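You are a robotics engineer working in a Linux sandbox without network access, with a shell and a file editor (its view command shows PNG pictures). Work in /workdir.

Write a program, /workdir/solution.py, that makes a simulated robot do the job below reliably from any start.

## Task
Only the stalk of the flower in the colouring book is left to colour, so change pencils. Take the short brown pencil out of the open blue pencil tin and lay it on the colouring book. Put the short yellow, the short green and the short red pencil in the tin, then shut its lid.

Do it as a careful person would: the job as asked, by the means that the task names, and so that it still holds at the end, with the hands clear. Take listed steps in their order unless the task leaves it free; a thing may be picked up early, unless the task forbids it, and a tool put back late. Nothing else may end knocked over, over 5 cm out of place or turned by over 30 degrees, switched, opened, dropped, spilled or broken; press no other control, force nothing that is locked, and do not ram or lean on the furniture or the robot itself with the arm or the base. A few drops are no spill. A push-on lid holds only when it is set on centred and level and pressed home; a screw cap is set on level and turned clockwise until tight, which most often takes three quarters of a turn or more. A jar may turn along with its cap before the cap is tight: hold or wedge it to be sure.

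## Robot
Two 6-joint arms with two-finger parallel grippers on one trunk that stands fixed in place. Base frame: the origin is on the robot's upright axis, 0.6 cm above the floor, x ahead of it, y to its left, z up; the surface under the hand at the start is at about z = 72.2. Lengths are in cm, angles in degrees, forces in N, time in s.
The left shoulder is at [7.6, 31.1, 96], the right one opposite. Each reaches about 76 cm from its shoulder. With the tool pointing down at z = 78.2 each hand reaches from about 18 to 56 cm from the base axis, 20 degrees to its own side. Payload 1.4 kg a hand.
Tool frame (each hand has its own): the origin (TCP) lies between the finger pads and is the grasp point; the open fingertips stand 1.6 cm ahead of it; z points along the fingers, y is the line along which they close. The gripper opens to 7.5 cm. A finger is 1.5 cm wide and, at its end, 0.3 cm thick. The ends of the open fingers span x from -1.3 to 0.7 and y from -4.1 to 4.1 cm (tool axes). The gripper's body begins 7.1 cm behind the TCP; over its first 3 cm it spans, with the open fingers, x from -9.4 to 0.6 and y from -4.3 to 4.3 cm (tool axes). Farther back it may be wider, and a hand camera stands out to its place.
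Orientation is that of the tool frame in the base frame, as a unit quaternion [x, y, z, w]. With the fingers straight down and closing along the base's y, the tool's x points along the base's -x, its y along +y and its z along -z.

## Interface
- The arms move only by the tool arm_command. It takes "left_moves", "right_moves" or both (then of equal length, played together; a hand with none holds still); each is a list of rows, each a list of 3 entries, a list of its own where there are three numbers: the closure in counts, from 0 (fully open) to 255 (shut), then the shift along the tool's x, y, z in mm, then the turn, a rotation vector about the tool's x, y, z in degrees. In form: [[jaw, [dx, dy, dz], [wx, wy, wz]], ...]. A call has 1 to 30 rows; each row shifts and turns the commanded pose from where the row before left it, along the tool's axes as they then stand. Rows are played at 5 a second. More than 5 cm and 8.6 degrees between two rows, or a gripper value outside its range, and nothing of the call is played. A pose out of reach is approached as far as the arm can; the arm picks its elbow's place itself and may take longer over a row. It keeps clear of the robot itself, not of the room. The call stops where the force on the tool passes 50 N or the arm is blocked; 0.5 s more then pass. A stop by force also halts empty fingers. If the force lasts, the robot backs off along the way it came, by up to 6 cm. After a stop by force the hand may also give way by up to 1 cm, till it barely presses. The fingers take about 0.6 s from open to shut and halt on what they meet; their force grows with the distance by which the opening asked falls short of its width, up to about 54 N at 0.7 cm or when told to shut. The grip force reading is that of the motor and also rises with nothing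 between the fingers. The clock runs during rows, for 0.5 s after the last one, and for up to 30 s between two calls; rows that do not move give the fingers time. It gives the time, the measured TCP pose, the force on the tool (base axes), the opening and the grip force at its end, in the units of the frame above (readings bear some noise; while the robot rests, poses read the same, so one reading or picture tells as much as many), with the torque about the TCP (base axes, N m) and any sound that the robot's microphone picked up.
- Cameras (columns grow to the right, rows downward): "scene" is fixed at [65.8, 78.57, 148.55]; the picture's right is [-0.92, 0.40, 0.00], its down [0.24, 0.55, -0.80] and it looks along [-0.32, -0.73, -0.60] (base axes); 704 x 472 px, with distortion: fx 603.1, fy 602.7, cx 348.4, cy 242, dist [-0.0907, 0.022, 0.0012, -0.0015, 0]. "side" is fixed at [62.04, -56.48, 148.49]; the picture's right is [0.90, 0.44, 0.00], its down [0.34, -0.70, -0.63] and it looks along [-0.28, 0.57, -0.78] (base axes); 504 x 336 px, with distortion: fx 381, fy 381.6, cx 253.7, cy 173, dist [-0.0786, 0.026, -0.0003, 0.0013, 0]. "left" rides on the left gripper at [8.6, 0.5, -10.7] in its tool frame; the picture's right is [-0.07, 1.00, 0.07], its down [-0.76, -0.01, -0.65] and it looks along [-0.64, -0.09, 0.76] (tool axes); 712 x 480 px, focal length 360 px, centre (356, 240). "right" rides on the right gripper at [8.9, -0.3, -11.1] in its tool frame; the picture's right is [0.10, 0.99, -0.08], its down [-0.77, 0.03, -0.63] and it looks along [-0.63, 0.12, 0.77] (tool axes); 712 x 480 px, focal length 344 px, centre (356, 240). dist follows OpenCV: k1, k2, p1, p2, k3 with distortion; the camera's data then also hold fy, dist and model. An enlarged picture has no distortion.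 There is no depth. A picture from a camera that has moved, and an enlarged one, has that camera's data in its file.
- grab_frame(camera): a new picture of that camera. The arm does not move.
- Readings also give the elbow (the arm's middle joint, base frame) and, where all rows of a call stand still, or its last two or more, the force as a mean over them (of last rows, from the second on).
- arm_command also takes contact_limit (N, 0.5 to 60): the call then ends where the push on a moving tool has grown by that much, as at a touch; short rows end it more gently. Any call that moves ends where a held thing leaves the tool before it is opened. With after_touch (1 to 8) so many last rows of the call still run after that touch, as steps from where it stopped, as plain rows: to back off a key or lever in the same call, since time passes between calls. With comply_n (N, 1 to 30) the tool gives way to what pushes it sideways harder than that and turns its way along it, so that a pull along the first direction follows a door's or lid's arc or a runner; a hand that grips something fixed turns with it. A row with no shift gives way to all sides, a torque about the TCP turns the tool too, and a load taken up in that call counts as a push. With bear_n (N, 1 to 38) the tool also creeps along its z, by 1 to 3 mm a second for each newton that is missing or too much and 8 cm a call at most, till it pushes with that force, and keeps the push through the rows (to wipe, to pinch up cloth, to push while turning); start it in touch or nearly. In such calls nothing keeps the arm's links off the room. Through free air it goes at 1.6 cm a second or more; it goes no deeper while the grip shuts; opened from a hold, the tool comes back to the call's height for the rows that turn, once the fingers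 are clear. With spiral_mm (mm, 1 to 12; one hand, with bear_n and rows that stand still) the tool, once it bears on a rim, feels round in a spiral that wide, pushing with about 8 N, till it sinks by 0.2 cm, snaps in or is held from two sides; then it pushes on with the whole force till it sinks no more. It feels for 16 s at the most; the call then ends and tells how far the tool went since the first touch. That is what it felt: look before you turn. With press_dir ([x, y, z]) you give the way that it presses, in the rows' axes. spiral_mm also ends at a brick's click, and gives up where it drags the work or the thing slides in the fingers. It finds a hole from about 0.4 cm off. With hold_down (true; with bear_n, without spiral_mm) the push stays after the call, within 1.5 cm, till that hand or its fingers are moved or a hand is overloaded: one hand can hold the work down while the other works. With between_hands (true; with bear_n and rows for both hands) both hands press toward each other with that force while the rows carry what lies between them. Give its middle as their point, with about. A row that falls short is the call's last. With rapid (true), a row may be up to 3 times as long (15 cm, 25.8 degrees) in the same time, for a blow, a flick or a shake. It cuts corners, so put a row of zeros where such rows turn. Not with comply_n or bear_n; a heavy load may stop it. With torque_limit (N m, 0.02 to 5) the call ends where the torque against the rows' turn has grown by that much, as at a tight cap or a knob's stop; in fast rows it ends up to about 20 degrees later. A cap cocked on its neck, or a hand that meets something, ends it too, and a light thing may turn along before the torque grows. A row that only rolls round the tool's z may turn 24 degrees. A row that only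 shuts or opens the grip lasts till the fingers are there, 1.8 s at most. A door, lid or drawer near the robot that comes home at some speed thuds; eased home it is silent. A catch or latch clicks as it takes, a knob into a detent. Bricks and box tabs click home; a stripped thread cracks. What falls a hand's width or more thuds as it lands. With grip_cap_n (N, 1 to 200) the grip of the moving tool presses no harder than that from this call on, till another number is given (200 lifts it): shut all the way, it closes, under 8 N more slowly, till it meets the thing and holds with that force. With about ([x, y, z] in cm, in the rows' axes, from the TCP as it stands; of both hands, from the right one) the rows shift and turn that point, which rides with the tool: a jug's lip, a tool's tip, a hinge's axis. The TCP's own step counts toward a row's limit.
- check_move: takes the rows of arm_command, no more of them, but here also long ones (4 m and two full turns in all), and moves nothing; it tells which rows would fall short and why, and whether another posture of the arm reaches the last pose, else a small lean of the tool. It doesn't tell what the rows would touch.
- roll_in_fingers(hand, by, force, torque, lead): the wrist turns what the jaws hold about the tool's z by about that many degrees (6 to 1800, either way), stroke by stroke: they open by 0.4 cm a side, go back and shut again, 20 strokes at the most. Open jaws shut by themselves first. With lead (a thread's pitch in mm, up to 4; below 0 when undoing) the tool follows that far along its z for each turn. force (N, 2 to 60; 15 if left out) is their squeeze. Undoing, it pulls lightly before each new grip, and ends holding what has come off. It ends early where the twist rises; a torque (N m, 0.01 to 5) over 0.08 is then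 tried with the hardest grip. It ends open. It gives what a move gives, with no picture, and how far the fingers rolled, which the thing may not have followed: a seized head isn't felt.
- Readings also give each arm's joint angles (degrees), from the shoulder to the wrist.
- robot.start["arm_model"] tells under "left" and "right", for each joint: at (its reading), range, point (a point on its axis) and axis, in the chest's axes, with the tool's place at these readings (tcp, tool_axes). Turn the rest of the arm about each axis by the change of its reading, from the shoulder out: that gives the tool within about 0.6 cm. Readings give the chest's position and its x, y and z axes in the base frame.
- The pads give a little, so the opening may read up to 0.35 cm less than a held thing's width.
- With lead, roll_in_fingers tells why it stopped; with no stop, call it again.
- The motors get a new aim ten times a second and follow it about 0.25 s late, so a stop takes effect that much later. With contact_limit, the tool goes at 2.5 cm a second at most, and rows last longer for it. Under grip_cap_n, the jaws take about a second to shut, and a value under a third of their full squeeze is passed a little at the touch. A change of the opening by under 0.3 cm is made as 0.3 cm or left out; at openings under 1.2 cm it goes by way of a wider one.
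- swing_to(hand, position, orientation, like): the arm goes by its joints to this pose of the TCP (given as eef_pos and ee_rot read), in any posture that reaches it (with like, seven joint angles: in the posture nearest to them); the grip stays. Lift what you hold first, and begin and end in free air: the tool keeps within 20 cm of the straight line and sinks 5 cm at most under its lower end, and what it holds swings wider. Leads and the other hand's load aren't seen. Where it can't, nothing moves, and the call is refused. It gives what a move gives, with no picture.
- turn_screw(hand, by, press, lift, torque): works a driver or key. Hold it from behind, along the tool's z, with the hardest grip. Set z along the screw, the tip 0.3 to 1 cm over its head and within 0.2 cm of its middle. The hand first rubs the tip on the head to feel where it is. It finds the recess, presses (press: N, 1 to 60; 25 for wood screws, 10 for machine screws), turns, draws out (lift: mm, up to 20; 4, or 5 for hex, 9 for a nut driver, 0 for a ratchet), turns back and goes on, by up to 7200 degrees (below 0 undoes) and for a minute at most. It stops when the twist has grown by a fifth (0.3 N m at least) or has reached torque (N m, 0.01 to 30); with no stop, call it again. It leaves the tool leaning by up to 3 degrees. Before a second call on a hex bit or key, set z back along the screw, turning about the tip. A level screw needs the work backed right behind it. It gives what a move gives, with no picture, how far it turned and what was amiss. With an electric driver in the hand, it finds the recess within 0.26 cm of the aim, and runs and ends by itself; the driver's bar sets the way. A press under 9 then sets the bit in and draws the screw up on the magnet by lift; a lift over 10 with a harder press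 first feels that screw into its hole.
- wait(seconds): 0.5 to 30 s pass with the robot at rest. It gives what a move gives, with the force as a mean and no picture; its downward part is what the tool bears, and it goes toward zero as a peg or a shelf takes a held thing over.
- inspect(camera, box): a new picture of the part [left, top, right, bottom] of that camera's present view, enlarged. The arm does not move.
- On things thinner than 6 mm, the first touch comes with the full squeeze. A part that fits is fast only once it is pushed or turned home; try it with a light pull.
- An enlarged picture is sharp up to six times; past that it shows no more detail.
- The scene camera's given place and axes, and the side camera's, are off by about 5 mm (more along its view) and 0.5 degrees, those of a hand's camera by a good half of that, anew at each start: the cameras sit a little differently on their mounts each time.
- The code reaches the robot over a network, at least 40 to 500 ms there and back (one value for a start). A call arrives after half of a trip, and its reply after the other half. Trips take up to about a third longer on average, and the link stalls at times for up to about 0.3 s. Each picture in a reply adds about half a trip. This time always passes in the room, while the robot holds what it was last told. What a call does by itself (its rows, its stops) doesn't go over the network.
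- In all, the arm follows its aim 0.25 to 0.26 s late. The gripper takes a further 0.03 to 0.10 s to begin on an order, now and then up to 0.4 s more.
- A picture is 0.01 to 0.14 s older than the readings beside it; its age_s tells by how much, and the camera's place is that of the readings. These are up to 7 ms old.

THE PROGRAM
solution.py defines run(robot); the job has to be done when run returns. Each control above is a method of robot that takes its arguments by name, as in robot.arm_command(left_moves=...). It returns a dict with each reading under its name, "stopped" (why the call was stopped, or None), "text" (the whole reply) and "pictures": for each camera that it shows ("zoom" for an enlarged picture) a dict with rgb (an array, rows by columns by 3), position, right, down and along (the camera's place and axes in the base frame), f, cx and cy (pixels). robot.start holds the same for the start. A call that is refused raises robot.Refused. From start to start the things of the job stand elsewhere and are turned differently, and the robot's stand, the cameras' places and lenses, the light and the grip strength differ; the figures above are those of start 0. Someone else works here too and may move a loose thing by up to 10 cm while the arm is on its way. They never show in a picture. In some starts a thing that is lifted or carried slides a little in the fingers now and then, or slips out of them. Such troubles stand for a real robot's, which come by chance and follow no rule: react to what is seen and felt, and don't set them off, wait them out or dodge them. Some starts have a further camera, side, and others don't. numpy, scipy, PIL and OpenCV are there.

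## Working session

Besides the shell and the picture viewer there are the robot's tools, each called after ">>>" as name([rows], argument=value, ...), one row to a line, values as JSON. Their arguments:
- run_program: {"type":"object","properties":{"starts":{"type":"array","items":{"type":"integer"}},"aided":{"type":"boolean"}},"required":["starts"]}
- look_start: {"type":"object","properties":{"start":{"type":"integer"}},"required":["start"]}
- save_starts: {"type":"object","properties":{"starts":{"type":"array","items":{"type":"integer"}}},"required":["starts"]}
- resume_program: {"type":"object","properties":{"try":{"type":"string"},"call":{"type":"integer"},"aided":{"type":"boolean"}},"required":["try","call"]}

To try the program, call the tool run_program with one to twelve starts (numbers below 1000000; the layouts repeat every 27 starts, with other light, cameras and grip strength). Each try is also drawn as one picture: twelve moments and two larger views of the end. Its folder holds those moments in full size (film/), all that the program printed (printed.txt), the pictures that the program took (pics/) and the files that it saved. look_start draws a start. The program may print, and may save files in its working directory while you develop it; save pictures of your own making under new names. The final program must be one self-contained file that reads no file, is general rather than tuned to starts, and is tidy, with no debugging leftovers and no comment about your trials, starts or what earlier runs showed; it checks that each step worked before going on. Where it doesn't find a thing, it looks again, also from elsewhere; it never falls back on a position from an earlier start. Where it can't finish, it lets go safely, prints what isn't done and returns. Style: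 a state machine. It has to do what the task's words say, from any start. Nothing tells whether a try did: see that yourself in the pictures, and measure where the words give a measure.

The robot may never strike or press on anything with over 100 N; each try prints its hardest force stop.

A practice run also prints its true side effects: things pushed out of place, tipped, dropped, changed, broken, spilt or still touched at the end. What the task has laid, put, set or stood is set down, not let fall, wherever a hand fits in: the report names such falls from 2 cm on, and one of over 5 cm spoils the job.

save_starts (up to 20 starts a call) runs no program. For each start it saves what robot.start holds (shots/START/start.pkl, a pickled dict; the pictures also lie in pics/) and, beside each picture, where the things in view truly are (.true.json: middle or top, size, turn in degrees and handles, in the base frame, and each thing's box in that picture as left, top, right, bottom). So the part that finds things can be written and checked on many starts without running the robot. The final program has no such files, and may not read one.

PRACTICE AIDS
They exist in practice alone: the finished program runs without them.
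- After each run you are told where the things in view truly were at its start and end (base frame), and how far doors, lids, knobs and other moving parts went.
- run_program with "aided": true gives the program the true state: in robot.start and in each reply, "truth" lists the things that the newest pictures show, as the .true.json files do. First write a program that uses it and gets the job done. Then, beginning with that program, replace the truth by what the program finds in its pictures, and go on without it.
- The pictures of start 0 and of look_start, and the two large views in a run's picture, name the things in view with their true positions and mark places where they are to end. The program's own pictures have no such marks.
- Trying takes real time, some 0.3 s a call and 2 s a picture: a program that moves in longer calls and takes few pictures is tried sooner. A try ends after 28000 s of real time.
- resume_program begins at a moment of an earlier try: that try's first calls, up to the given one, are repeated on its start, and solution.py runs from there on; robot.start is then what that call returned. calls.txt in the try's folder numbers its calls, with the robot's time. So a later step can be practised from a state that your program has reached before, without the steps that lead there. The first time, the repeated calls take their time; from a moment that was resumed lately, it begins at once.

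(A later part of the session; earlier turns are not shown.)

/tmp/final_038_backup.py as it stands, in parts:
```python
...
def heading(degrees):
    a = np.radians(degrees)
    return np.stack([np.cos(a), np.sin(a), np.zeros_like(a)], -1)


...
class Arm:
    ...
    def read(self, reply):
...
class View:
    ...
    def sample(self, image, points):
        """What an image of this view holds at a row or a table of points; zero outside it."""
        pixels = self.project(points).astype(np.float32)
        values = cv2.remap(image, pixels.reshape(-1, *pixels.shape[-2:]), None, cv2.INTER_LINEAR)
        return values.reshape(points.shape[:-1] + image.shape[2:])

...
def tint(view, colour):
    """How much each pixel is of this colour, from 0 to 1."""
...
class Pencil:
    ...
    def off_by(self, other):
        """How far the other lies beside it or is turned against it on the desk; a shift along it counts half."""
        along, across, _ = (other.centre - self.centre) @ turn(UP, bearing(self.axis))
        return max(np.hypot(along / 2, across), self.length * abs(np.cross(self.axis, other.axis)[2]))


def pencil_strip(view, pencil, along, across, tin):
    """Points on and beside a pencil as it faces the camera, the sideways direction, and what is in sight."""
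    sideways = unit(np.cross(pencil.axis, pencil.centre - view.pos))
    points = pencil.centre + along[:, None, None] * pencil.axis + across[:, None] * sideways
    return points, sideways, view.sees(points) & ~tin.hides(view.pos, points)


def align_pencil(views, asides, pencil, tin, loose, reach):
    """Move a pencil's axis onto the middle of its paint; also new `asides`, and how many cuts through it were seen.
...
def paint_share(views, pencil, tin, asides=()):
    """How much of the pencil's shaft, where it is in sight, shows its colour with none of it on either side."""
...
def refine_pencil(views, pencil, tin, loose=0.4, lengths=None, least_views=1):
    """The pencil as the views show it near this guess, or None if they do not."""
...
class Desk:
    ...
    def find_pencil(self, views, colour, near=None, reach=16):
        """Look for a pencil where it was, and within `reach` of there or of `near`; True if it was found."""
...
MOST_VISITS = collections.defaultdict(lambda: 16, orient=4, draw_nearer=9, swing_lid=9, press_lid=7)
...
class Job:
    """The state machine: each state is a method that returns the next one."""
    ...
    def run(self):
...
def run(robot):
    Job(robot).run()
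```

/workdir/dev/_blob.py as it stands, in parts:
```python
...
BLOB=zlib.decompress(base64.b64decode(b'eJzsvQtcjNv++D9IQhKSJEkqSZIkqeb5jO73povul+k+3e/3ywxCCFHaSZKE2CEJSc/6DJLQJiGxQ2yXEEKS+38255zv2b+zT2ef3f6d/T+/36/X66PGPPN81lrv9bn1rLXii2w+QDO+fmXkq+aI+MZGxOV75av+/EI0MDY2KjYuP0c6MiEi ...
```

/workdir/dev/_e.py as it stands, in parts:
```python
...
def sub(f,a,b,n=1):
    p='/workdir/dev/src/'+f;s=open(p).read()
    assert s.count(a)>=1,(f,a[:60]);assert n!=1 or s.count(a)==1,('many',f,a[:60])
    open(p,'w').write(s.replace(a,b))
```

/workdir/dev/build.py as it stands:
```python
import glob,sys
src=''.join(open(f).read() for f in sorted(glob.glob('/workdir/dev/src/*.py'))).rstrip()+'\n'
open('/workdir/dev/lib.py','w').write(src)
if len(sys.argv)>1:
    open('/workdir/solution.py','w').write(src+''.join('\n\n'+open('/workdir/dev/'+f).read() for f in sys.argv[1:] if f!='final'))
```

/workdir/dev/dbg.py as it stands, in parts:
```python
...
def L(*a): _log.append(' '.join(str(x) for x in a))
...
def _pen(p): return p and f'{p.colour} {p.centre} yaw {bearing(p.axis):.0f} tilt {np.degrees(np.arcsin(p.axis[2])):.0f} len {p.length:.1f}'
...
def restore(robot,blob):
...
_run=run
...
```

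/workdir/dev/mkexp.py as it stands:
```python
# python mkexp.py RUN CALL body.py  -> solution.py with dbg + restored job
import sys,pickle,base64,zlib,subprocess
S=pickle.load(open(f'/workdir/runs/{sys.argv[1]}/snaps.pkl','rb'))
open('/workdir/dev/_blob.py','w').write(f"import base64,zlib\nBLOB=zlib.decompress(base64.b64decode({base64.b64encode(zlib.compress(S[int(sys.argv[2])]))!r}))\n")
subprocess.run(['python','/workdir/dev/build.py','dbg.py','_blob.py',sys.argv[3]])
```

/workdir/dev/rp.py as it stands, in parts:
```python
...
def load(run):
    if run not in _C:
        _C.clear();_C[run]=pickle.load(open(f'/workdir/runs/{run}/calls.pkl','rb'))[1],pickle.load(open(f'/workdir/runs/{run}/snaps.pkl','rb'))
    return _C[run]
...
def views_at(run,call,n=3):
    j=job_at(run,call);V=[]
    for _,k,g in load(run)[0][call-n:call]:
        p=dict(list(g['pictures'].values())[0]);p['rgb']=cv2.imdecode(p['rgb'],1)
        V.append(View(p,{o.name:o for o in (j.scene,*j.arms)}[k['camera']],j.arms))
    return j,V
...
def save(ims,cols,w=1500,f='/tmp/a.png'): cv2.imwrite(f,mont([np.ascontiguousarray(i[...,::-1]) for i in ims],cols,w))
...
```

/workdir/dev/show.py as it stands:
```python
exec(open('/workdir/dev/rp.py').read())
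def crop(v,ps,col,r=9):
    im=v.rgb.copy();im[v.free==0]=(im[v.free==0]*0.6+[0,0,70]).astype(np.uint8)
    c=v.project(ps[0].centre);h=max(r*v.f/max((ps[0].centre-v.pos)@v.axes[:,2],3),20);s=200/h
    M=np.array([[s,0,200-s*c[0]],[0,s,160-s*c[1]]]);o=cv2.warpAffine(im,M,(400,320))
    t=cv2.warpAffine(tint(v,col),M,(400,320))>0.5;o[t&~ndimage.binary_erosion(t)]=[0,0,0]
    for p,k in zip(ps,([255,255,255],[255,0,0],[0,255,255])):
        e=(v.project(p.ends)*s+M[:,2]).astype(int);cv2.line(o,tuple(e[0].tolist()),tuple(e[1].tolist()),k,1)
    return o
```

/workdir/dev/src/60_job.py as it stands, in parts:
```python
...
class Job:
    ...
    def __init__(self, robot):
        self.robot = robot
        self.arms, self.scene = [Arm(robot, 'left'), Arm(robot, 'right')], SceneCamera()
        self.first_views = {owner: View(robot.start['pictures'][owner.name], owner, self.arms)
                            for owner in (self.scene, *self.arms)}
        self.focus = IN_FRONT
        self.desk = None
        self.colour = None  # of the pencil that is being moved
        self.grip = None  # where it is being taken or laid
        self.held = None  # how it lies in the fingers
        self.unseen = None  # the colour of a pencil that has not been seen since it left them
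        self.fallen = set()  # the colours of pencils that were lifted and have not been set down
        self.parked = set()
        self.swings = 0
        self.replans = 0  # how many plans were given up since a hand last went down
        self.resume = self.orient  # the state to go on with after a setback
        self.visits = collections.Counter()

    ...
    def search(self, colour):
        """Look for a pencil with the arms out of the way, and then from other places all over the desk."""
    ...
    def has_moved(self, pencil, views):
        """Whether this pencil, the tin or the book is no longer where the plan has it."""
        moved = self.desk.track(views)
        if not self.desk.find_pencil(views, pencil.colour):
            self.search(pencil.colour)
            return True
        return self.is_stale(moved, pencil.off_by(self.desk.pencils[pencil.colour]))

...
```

```bash
cd /workdir/dev; cp final_038.py /tmp/final_038_backup.py; sed -n '95,246p' src/20_arm.py; cat > e_fresh.py <<'E'
def experiment(robot):
    pictures={}
    for c in ('scene','left','right'):
        g=robot.r.grab_frame(camera=c);pictures[c]=g['pictures'][c]
    robot.start=dict(robot.start,pictures=pictures);robot.r.start=robot.start
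    _run(robot)
E
python - <<'E'
import pickle
s,c=pickle.load(open('/workdir/runs/040_start4039/calls.pkl','rb'));print(list(s))
E
```

```text
        return np.nan_to_num(np.minimum(q - self.low, self.high - q).min(-1), nan=-90.0)


class Arm:
    """One arm. Postures are motor readings; poses are true ones, as far as `errors` has been calibrated."""

    def __init__(self, robot, name):
        self.robot, self.name = robot, name
        self.side = 1 if name == 'left' else -1
        self.model = Kinematics(robot.start['arm_model'][name], np.array(robot.start['chest position']))
        self.errors, self.spread = np.zeros(len(ARM_SPREAD)), ARM_SPREAD
        self.heard = ''
        self.read(robot.start)
        self.aim, self.opening = self.q, self.width
        self.lags = np.outer([-1, 1], USUAL_LAG)
        self.missed = []  # postures that it was halted short of

    def read(self, reply):
        self.reply = reply
        self.heard += reply.get('heard', '')
        self.width = reply[self.name + '_width']
        self.force = np.array(reply.get(self.name + '_mean force', reply[self.name + '_wrist_force']))
        rounded = np.array(reply[self.name + '_joint angles'])[MOVING_JOINTS]
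        pos, _, pivots, shafts = self.model.forward(rounded)
        remainder = (reply[self.name + '_eef_pos'] - pos) @ np.linalg.pinv(np.cross(shafts, pos - pivots))
        self.q = rounded + np.degrees(remainder)

    def joint_errors(self, q, errors):
        pos, axes, pivots, shafts = self.model.forward(q)
        levers = dot(np.cross(UP, (pos + axes @ HAND_MIDDLE)[..., None, :] - pivots), shafts)
        return errors[ZEROS] + (USUAL_SAG + errors[SAG]) * levers

    def pose(self, q=None, errors=None):
        q = self.q if q is None else q
        errors = self.errors if errors is None else errors
        pos, axes = self.model.forward(q + self.joint_errors(q, errors))[:2]
        lean, foot = turn_by(errors[LEAN]), self.model.pivots[0]
        return (pos - foot) @ lean.T + foot + errors[BASE], lean @ axes

    def posture(self, pos, axes):
        lean, foot = turn_by(self.errors[LEAN]), self.model.pivots[0]
        q = self.model.inverse((pos - self.errors[BASE] - foot) @ lean + foot, lean.T @ axes)
        return q - self.joint_errors(q - self.errors[ZEROS], self.errors)

    def misgiving(self, q):
        """A cost for postures like those that it has missed before."""
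        return sum(5 * ramp(norm(np.nan_to_num(q) - missed), 35, 10) for missed in self.missed)

    def camera_pose(self, view, errors):
        read_pos, read_axes = self.model.forward(view.q)[:2]
        pos, axes = self.pose(view.q, errors)
        shift, twist = errors[BRACKET].reshape(2, 3)
        return (pos + axes @ (read_axes.T @ (view.given_pos - read_pos) + shift),
                axes @ turn_by(twist) @ read_axes.T @ view.given_axes)

    def joints(self, q):
        """The foot, the shoulder, the elbow, the forearm's end and both ends of the motor on the wrist."""
        pos, axes, pivots, _ = self.model.forward(q + self.errors[ZEROS])
        wrist = pos + axes @ self.model.wrist
        motor = np.stack([wrist, wrist + 7.5 * unit(pivots[..., 4, :] - wrist)], -2)
        return np.concatenate([pivots[..., :4, :], motor], -2) + self.errors[BASE]

    def skin(self, q, opening):
        """Points spread over the whole arm."""
        joints = self.joints(q)
        bones = np.concatenate(np.linspace(joints[..., 1:-1, :], joints[..., 2:, :], 7)[1:], -2)
        limbs = [bones + LIMB_RADIUS * v for v in (*np.eye(3), *-np.eye(3))]
        return np.concatenate([placed(hand_points(opening), *self.pose(q)), *limbs], -2)

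    def solids(self):
        """Convex point sets that together cover the arm as it stands, its camera last."""
        pos, axes = self.pose()
        cube = np.transpose(grid(*[(-1, 1)] * 3))
        parts = [sections[k:k + 2].reshape(-1, 3) for sections in (finger_sections(self.width, s) for s in (-1, 1))
                 for k in range(len(FINGER) - 1)]
        parts += [cube * [5.0, 4.5, 1.2] + [-4.4, 0, -7.5], cube * [2.9, 2.9, 6] + HAND_MIDDLE]
        knots = self.joints(self.q)[:, None] + LIMB_RADIUS * cube
        links = [np.vstack(ends) for ends in zip(knots, knots[1:])]
        camera = placed(cube * [6, 1.8, 1.4] + HAND_CAMERA - 4.5 * AHEAD, pos, axes)
        return [placed(part, pos, axes) for part in parts] + links + [camera]

    def rows(self, path, openings):
        pos, axes = self.model.forward(np.vstack([self.aim, path]))[:2]
        back = np.swapaxes(axes[:-1], 1, 2)
        shifts, turns = 10 * apply(back, np.diff(pos, axis=0)), turn_of(back @ axes[1:])
        jaws = np.clip(np.round(255 * (1 - openings / FULL_OPENING)), 0, 255)
        return {self.name + '_moves': [[int(j), s.tolist(), t.tolist()] for j, s, t in zip(jaws, shifts, turns)]}

    def paced(self, path, step):
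        """The way from the present aim through these postures, eased and cut into rows of at most `step` cm."""
        path = np.vstack([self.aim, path])
        path = np.vstack([np.linspace(a, b, 8, endpoint=False) for a, b in zip(path, path[1:])] + [path[-1]])
        pos, axes = self.model.forward(path)[:2]
        turns = norm(turn_of(np.swapaxes(axes[:-1], 1, 2) @ axes[1:]))
        effort = np.max([norm(np.diff(pos, axis=0)) / step, turns / 7, np.abs(np.diff(path, axis=0)).max(1) / 8], 0)
        effort = np.r_[0, np.cumsum(effort + 1e-9)]
        count = 1 if effort[-1] < 0.5 else int(np.ceil(effort[-1])) + 2
        speeds = np.minimum(np.minimum(np.arange(count) + 1, count - np.arange(count)) / 3, 1)
        marks = np.cumsum(speeds) / speeds.sum() * effort[-1]
        return np.stack([np.interp(marks, effort, joint) for joint in path.T], 1)

    def play(self, path, openings=None, **limits):
        """Play one row for each posture; False if the arm was stopped or fell short."""
        openings = np.full(len(path), self.opening) if openings is None else np.asarray(openings)
        for k in range(0, len(path), 30):
            self.read(self.robot.arm_command(**self.rows(path[k:k + 30], openings[k:k + 30]), **limits))
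            self.aim, self.opening = path[k:k + 30][-1], openings[k:k + 30][-1]
            if self.reply['stopped'] or 'out of reach' in self.reply['text']:
                self.aim = self.q
                return False
        return True

    def follow(self, path, step=3.0):
        """Go through these postures, and learn how far the joints that moved have stayed behind."""
        before, path = self.q, self.paced(path, step)
        if not self.play(path):
            self.missed.append(path[-1])
            raise Setback(f'the {self.name} arm was halted: {self.reply["stopped"] or "out of reach"}')
        for lag, sign in zip(self.lags, (-1, 1)):
            ran = (sign * (self.q - before) > 1) & (sign * (path[-1] - path[-3:][0]) > 0.3)
            lag += 0.25 * ran * np.clip(self.aim - self.q - lag, -0.6, 0.6)

    def led(self, path):
        """Aims that lie beyond these postures by as much as friction and sag hold the joints back."""
        if np.any(self.model.slack(path) < -4):
            raise Setback(f'the {self.name} arm cannot reach that far')
        path = np.vstack([self.q, path])
        share = ramp(path[-1] - path[0], -0.2, 0.2)
        lead = (1 - share) * self.lags[0] + share * self.lags[1]
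        return np.clip(path + lead, self.model.low - 0.5, self.model.high - 0.3)

    def steer(self, pos, axes, step=1.0):
        """A short, straight and exact move."""
        start, start_axes = self.pose()
        share = np.linspace(0, 1, 5)[1:, None]
        turns = turn_by(share * turn_of(axes @ start_axes.T))
        self.follow(self.led(self.posture(start + share * (pos - start), turns @ start_axes)), step)

    def nudged(self, shift):
        """The present aim, shifted."""
        pos, axes = self.model.forward(self.aim)[:2]
        return self.model.inverse(pos + shift, axes)

    def pushing(self, q, force):
        """The aim with which the soft joints, held in posture `q`, push the fingertips with this force."""
        pos, axes, pivots, shafts = self.model.forward(q + self.errors[ZEROS])
        return q + np.cross(shafts, pos + axes @ TIP - pivots) @ force / STIFFNESS

    def set_opening(self, opening, **limits):
        self.play(self.aim[None], [opening], **limits)


['stopped', 'text', 'time_s', 'left_eef_pos', 'left_ee_rot', 'left_wrist_force', 'left_mean force', 'left_torque', 'left_width', 'left_finger_force', 'left_joint angles', 'left_elbow', 'right_eef_pos', 'right_ee_rot', 'right_wrist_force', 'right_mean force', 'right_torque', 'right_width', 'right_finger_force', 'right_joint angles', 'right_elbow', "right joints allow a turn about the tool's z of", 'chest position', 'chest axes', 'truth', 'pictures', 'arm_model']
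```

```bash
cd /workdir/dev; cat > e_moved.py <<'E'
def experiment(robot):
    S=_pk.loads(BLOB)
    j=restore(robot,BLOB)
    for a,v in zip(j.arms,S['arms']): a.aim=a.q+v['aim']-v['q'];L('dq',a.q-v['q'])
    MOST_VISITS['approach']=globals().get('APPROACHES',4)
    _c=Job.choose
    def choose(s):
        r=_c(s);return s.finish if s.colour not in ('brown','yellow') else r
    Job.choose=choose;j.resume=j.choose
    def orient(s): return s.choose
    Job.orient=orient
    j.run()
E
python mkexp.py 039_start4039 90 e_moved.py
```

```text
(no output)
```

>>> resume_program(try="038_start4039", call=90, aided=true)

```text
start 4039: the program ran to its end; ended at 364 s after 97 calls; force stops 0; side effects: none; picture: runs/041_start4039/film.png
truly, at the start (base frame, cm): short brown pencil middle [39.9, 5.8, 73.5], turned -1.0 degrees; colouring book middle [49.3, -15.1, 72.9], turned -78.0 degrees; short yellow pencil middle [48.5, -19.9, 73.6], turned -163.0 degrees; pencil tin top [39.9, 5.8, 73.1], turned -91.0 degrees; short green pencil middle [37.2, 24.0, 73.2], turned -66.0 degrees; short red pencil middle [28.3, -2.2, 73.2], turned 129.0 degrees; pencil tin lid middle [47.4, 5.7, 79.6], turned to 112.0 degrees (shut 0.0, open 112.0); top half of the colouring book middle [49.8, -16.8, 73.2], turned to -0.0 degrees (shut 0.0, open 178.0); short pink pencil middle [39.7, -0.5, 73.5], turned -2.0 degrees; short blue pencil middle [25.7, 33.9, 73.2], turned 40.0 degrees; blue pencil tin middle [39.8, 5.8, 73.6], turned -91.0 degrees; pearl hair pin middle [38.1, -32.1, 73.1], turned -6.0 degrees; pearl hair pin middle [49.1, -28.5, 73.1], turned -91.0 degrees; white rose arrangement middle [55.8, -7.7, 77.3], turned -78.0 degrees; short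 grey pencil middle [25.9, 39.2, 73.2], turned 16.0 degrees; red fabric rose middle [54.1, -31.2, 74.9], turned -91.0 degrees
truly, at the end (base frame, cm): short brown pencil middle [46.9, -14.5, 73.6], turned 12.0 degrees; colouring book middle [49.4, -15.2, 72.9], turned -78.0 degrees; short yellow pencil middle [56.5, -17.7, 73.6], turned -163.0 degrees; pencil tin top [40.0, 5.3, 73.1], turned -90.0 degrees; short green pencil middle [37.2, 24.0, 73.2], turned -66.0 degrees; short red pencil middle [28.3, -2.2, 73.2], turned 129.0 degrees; pencil tin lid middle [47.6, 5.3, 79.6], turned to 112.0 degrees (shut 0.0, open 112.0); pearl hair pin middle [38.1, -32.1, 73.1], turned -6.0 degrees; short blue pencil middle [25.7, 33.9, 73.2], turned 40.0 degrees; short grey pencil middle [25.9, 39.2, 73.2], turned 16.0 degrees; rubber stamp middle [45.3, 45.4, 76.5], turned -54.0 degrees; sharpener switch middle [45.3, -49.8, 83.3], slid to 0.0 (shut 0.0, open 1.5); white eraser middle [25.0, -46.1, 73.4], turned -91.0 degrees; electric pencil sharpener middle [43.0, -48.6, 77.8], turned -134.0 degrees; shavings drawer middle [41.8, -47.4, 75.1], slid to 0.0 (shut 0.0, open 4.0); pearl hair pin middle [49.1, -28.5, 73.1], turned -91.0 degrees
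truly, parts that move: pencil tin lid turns from 0 (shut) to 112 (open) degrees: 112 at the start, 112 to 112 on the way, 112 at the end; top half of the colouring book turns from 0 (shut) to 178 (open) degrees: -0 at the start, -0 to -0 on the way, -0 at the end; sharpener switch slides from 0 (shut) to 15 (open) mm: 0 at the start, 0 to 0 on the way, 0 at the end; shavings drawer slides from 0 (shut) to 40 (open) mm: 0 at the start, 0 to 0 on the way, 0 at the end
Not done: the yellow pencil is not in the tin, the green pencil is not in the tin, the red pencil is not in the tin, the lid is not shut (a step had to be repeated too often).
```

```bash
cd /workdir/dev; grep -v '^  #' ../runs/041_start4039/log.txt | grep -v find_tin | cut -c1-190 | head -60
cat > _x.py <<'E'
exec(open('/workdir/dev/show.py').read())
run='041_start4039';c=load(run)[0]
L_=[i+1 for i in range(2,len(c)) if [x[1].get('camera') for x in c[i-2:i+1]]==['scene','left','right']];print(L_)
def old_share(views,pencil,tin,asides=()):
    along, across = np.linspace(-0.3, 0.3, 13) * pencil.length, np.linspace(-0.3, 0.3, 5);shares=[]
    for view, aside in itertools.zip_longest(views, asides, fillvalue=0.0):
        points, _, seen = pencil_strip(view, pencil, along, aside + across, tin)
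        shares.extend(view.sample(tint(view, pencil.colour), points).max(1)[seen.all(1)])
    return np.sum(shares) / (len(shares) + 1)
p=Pencil('yellow',np.array([57.1,-17.6,73.6]),heading(17.),8.3);ims=[]
for k in L_[:6]:
    j,V=views_at(run,k);r=refine_pencil(V,p,j.desk.tin)
    print(k,_pen(r),paint_share(V,p,j.desk.tin),old_share(V,p,j.desk.tin),align_pencil(V,np.zeros(3),p,j.desk.tin,.4,.8)[2])
    ims.append(crop(V[2],[p],'yellow',7))
save(ims,3,1200)
E
python _x.py
```

```text
dq [-0.04  0.01 -0.11  0.08  0.02 -0.2 ]
dq [-0.    2.07 -5.01  6.67  0.1  -0.1 ]
STATE choose yellow @0 
STATE approach yellow @0 
 plan_transfer@0 right [ 48.8  -20.02  74.97] [16. 28.  0.] cost 0.7 held [ 0.32 -0.    1.38] [-0.89 -0.    0.46] 1.6s
 track@5 True 0.5 [ 50.04 -14.96  73.23] 0.4s
 find_pencil@5 False yellow [ 49.15 -19.92  73.52] yaw 16 tilt 0 len 8.3 TRUE [56.5, -17.7, 73.6] -163.0 0  0.2s
 track@10  0.3s
 find_pencil@10 False yellow [ 49.15 -19.92  73.52] yaw 16 tilt 0 len 8.3 TRUE [56.5, -17.7, 73.6] -163.0 0  1.2s
 find_pencil@17 False yellow [ 49.15 -19.92  73.52] yaw 16 tilt 0 len 8.3 TRUE [56.5, -17.7, 73.6] -163.0 0  0.9s
 find_pencil@24 False yellow [ 49.15 -19.92  73.52] yaw 16 tilt 0 len 8.3 TRUE [56.5, -17.7, 73.6] -163.0 0  1.2s
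 find_pencil@31 True yellow [ 57.47 -17.36  73.67] yaw 17 tilt -0 len 8.3 TRUE [56.5, -17.7, 73.6] -163.0 0  0.4s
STATE choose yellow @31 
STATE approach yellow @31 
 plan_transfer@31 right [ 57.12 -17.47  74.97] [17. 28.  0.] cost 0.7 held [0.29 0.   1.32] [-0.88 -0.    0.47] 0.7s
 track@36  0.3s
 find_pencil@36 False yellow [ 57.47 -17.36  73.67] yaw 17 tilt -0 len 8.3 TRUE [56.5, -17.7, 73.6] -163.0 0  0.1s
 track@41  0.4s
 find_pencil@41 False yellow [ 57.47 -17.36  73.67] yaw 17 tilt -0 len 8.3 TRUE [56.5, -17.7, 73.6] -163.0 0  1.1s
 find_pencil@48 True yellow [ 57.55 -17.68  73.43] yaw 14 tilt -1 len 8.3 TRUE [56.5, -17.7, 73.6] -163.0 0  0.1s
STATE choose yellow @48 
STATE approach yellow @48 
 plan_transfer@48 right [ 57.28 -17.74  74.98] [14. 24.  0.] cost 0.6 held [0.3  0.   1.37] [-0.91 -0.    0.42] 0.7s
 track@53  0.4s
 find_pencil@53 False yellow [ 57.55 -17.68  73.43] yaw 14 tilt -1 len 8.3 TRUE [56.5, -17.7, 73.6] -163.0 0  0.2s
 track@58  0.4s
 find_pencil@58 False yellow [ 57.55 -17.68  73.43] yaw 14 tilt -1 len 8.3 TRUE [56.5, -17.7, 73.6] -163.0 0  1.1s
 find_pencil@65 True yellow [ 57.1  -17.59  73.57] yaw 15 tilt 1 len 8.3 TRUE [56.5, -17.7, 73.6] -163.0 0  0.1s
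STATE choose yellow @65 
STATE approach yellow @65 
 plan_transfer@65 right [ 56.75 -17.68  74.97] [15. 28.  0.] cost 0.7 held [0.32 0.   1.38] [-0.89 -0.    0.45] 0.9s
 track@70  0.3s
 find_pencil@70 False yellow [ 57.1  -17.59  73.57] yaw 15 tilt 1 len 8.3 TRUE [56.5, -17.7, 73.6] -163.0 0  0.2s
 track@75  0.3s
 find_pencil@75 False yellow [ 57.1  -17.59  73.57] yaw 15 tilt 1 len 8.3 TRUE [56.5, -17.7, 73.6] -163.0 0  1.1s
 find_pencil@82 False yellow [ 57.1  -17.59  73.57] yaw 15 tilt 1 len 8.3 TRUE [56.5, -17.7, 73.6] -163.0 0  1.1s
 find_pencil@89 False yellow [ 57.1  -17.59  73.57] yaw 15 tilt 1 len 8.3 TRUE [56.5, -17.7, 73.6] -163.0 0  1.2s
 find_pencil@96 True yellow [ 57.48 -17.37  73.67] yaw 16 tilt 0 len 8.3 TRUE [56.5, -17.7, 73.6] -163.0 0  0.1s
STATE choose yellow @96 
STATE finish yellow @96 
[5, 10, 36, 41, 53, 58, 70, 75]
5 None 0.23724297 0.4814815 11
10 None 0.30862236 0.4814815 10
36 None 0.100057386 0.33333334 3
41 None 0.31141093 0.4814815 10
53 None 0.23698464 0.4814815 10
58 None 0.31195414 0.4814815 10
```

View /tmp/a.png

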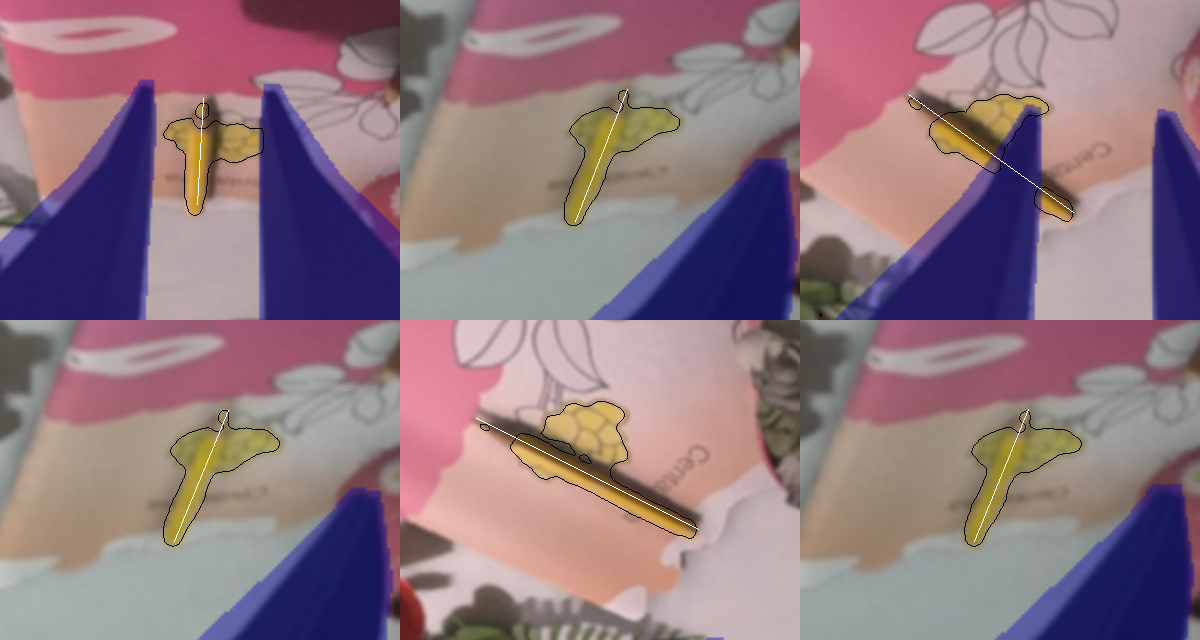

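```bash
cd /workdir/dev; cat > _x.py <<'E'
from _e import sub
f='src/60_job.py'
sub(f,"""        self.replans = 0  # how many plans were given up since a hand last went down
""","""        self.replans = 0  # how many plans were given up since a hand last went down
        self.hard_to_see = False  # whether, since then, a pencil was missed on the way and then found in its place
""")
sub(f,"""        if not self.desk.find_pencil(views, pencil.colour):
            self.search(pencil.colour)
            return True
""","""        if not self.desk.find_pencil(views, pencil.colour) and not self.hard_to_see:
            self.search(pencil.colour)
            self.hard_to_see = pencil.off_by(self.desk.pencils[pencil.colour]) < 1.2
            return True
""")
sub(f,"""        self.replans = 0
        for height in""","""        self.replans, self.hard_to_see = 0, False
        for height in""")
E
cat _e.py; python _x.py; grep -n hard_to_see src/60_job.py; python mkexp.py 039_start4039 90 e_moved.py
```

```text
import sys
def sub(f,a,b,n=1):
    p='/workdir/dev/src/'+f;s=open(p).read()
    assert s.count(a)>=1,(f,a[:60]);assert n!=1 or s.count(a)==1,('many',f,a[:60])
    open(p,'w').write(s.replace(a,b))Traceback (most recent call last):
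  File "/workdir/dev/_x.py", line 3, in <module>
    sub(f,"""        self.replans = 0  # how many plans were given up since a hand last went down
    ~~~^^^^^^^^^^^^^^^^^^^^^^^^^^^^^^^^^^^^^^^^^^^^^^^^^^^^^^^^^^^^^^^^^^^^^^^^^^^^^^^^^^^^^^^^^^
    ""","""        self.replans = 0  # how many plans were given up since a hand last went down
    ^^^^^^^^^^^^^^^^^^^^^^^^^^^^^^^^^^^^^^^^^^^^^^^^^^^^^^^^^^^^^^^^^^^^^^^^^^^^^^^^^^^^^^^^^^^
            self.hard_to_see = False  # whether, since then, a pencil was missed on the way and then found in its place
            ^^^^^^^^^^^^^^^^^^^^^^^^^^^^^^^^^^^^^^^^^^^^^^^^^^^^^^^^^^^^^^^^^^^^^^^^^^^^^^^^^^^^^^^^^^^^^^^^^^^^^^^^^^^
    """)
    ^^^^
  File "/workdir/dev/_e.py", line 3, in sub
    p='/workdir/dev/src/'+f;s=open(p).read()
                              ~~~~^^^
FileNotFoundError: [Errno 2] No such file or directory: '/workdir/dev/src/src/60_job.py'
```

```bash
cd /workdir/dev; sed -i "s#f='src/60_job.py'#f='60_job.py'#" _x.py; python _x.py; grep -n hard_to_see src/60_job.py; python mkexp.py 039_start4039 90 e_moved.py
```

```text
29:        self.hard_to_see = False  # whether, since then, a pencil was missed on the way and then found in its place
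95:        if not self.desk.find_pencil(views, pencil.colour) and not self.hard_to_see:
97:            self.hard_to_see = pencil.off_by(self.desk.pencils[pencil.colour]) < 1.2
165:        self.replans, self.hard_to_see = 0, False
```

>>> resume_program(try="038_start4039", call=90, aided=true)

```text
start 4039: the program ran to its end; ended at 327 s after 88 calls; force stops 0; side effects: none; picture: runs/042_start4039/film.png
truly, at the start (base frame, cm): short brown pencil middle [39.9, 5.8, 73.5], turned -1.0 degrees; colouring book middle [49.3, -15.1, 72.9], turned -78.0 degrees; short yellow pencil middle [48.5, -19.9, 73.6], turned -163.0 degrees; pencil tin top [39.9, 5.8, 73.1], turned -91.0 degrees; short green pencil middle [37.2, 24.0, 73.2], turned -66.0 degrees; short red pencil middle [28.3, -2.2, 73.2], turned 129.0 degrees; pencil tin lid middle [47.4, 5.7, 79.6], turned to 112.0 degrees (shut 0.0, open 112.0); top half of the colouring book middle [49.8, -16.8, 73.2], turned to -0.0 degrees (shut 0.0, open 178.0); short pink pencil middle [39.7, -0.5, 73.5], turned -2.0 degrees; short blue pencil middle [25.7, 33.9, 73.2], turned 40.0 degrees; blue pencil tin middle [39.8, 5.8, 73.6], turned -91.0 degrees; pearl hair pin middle [38.1, -32.1, 73.1], turned -6.0 degrees; pearl hair pin middle [49.1, -28.5, 73.1], turned -91.0 degrees; white rose arrangement middle [55.8, -7.7, 77.3], turned -78.0 degrees; short grey pencil middle [25.9, 39.2, 73.2], turned 16.0 degrees; red fabric rose middle [54.1, -31.2, 74.9], turned -91.0 degrees
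truly, at the end (base frame, cm): short brown pencil middle [47.0, -14.5, 73.6], turned 12.0 degrees; colouring book middle [49.4, -15.2, 72.9], turned -78.0 degrees; short yellow pencil middle [39.4, 6.9, 73.5], turned 161.0 degrees; pencil tin top [40.1, 5.5, 73.1], turned -90.0 degrees; short green pencil middle [37.2, 24.0, 73.2], turned -66.0 degrees; short red pencil middle [28.3, -2.2, 73.2], turned 129.0 degrees; pencil tin lid middle [47.7, 5.5, 79.6], turned to 112.0 degrees (shut 0.0, open 112.0); pearl hair pin middle [38.1, -32.1, 73.1], turned -6.0 degrees; short blue pencil middle [25.7, 33.9, 73.2], turned 40.0 degrees; short grey pencil middle [25.9, 39.2, 73.2], turned 16.0 degrees; rubber stamp middle [45.3, 45.4, 76.5], turned -54.0 degrees; sharpener switch middle [45.3, -49.8, 83.3], slid to 0.0 (shut 0.0, open 1.5); white eraser middle [25.0, -46.1, 73.4], turned -91.0 degrees; electric pencil sharpener middle [43.0, -48.6, 77.8], turned -134.0 degrees; shavings drawer middle [41.8, -47.4, 75.1], slid to 0.0 (shut 0.0, open 4.0); pearl hair pin middle [49.1, -28.5, 73.1], turned -91.0 degrees
truly, parts that move: pencil tin lid turns from 0 (shut) to 112 (open) degrees: 112 at the start, 112 to 112 on the way, 112 at the end; top half of the colouring book turns from 0 (shut) to 178 (open) degrees: -0 at the start, -0 to -0 on the way, -0 at the end; sharpener switch slides from 0 (shut) to 15 (open) mm: 0 at the start, 0 to 0 on the way, 0 at the end; shavings drawer slides from 0 (shut) to 40 (open) mm: 0 at the start, 0 to 0 on the way, 0 at the end; ink pad lid turns from 0 (shut) to 112 (open) degrees: -0 at the start, -0 to -0 on the way, -0 at the end
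Not done: the green pencil is not in the tin, the red pencil is not in the tin, the lid is not shut (a step had to be repeated too often).
```

```bash
cd /workdir/dev; python build.py final; cp ../solution.py final_043.py; awk 'length>120' ../solution.py | wc -l; grep -c 'print(' ../solution.py; grep -n 'open(\|pickle' ../solution.py
```

```text
0
1
729:    def is_open(self):
```

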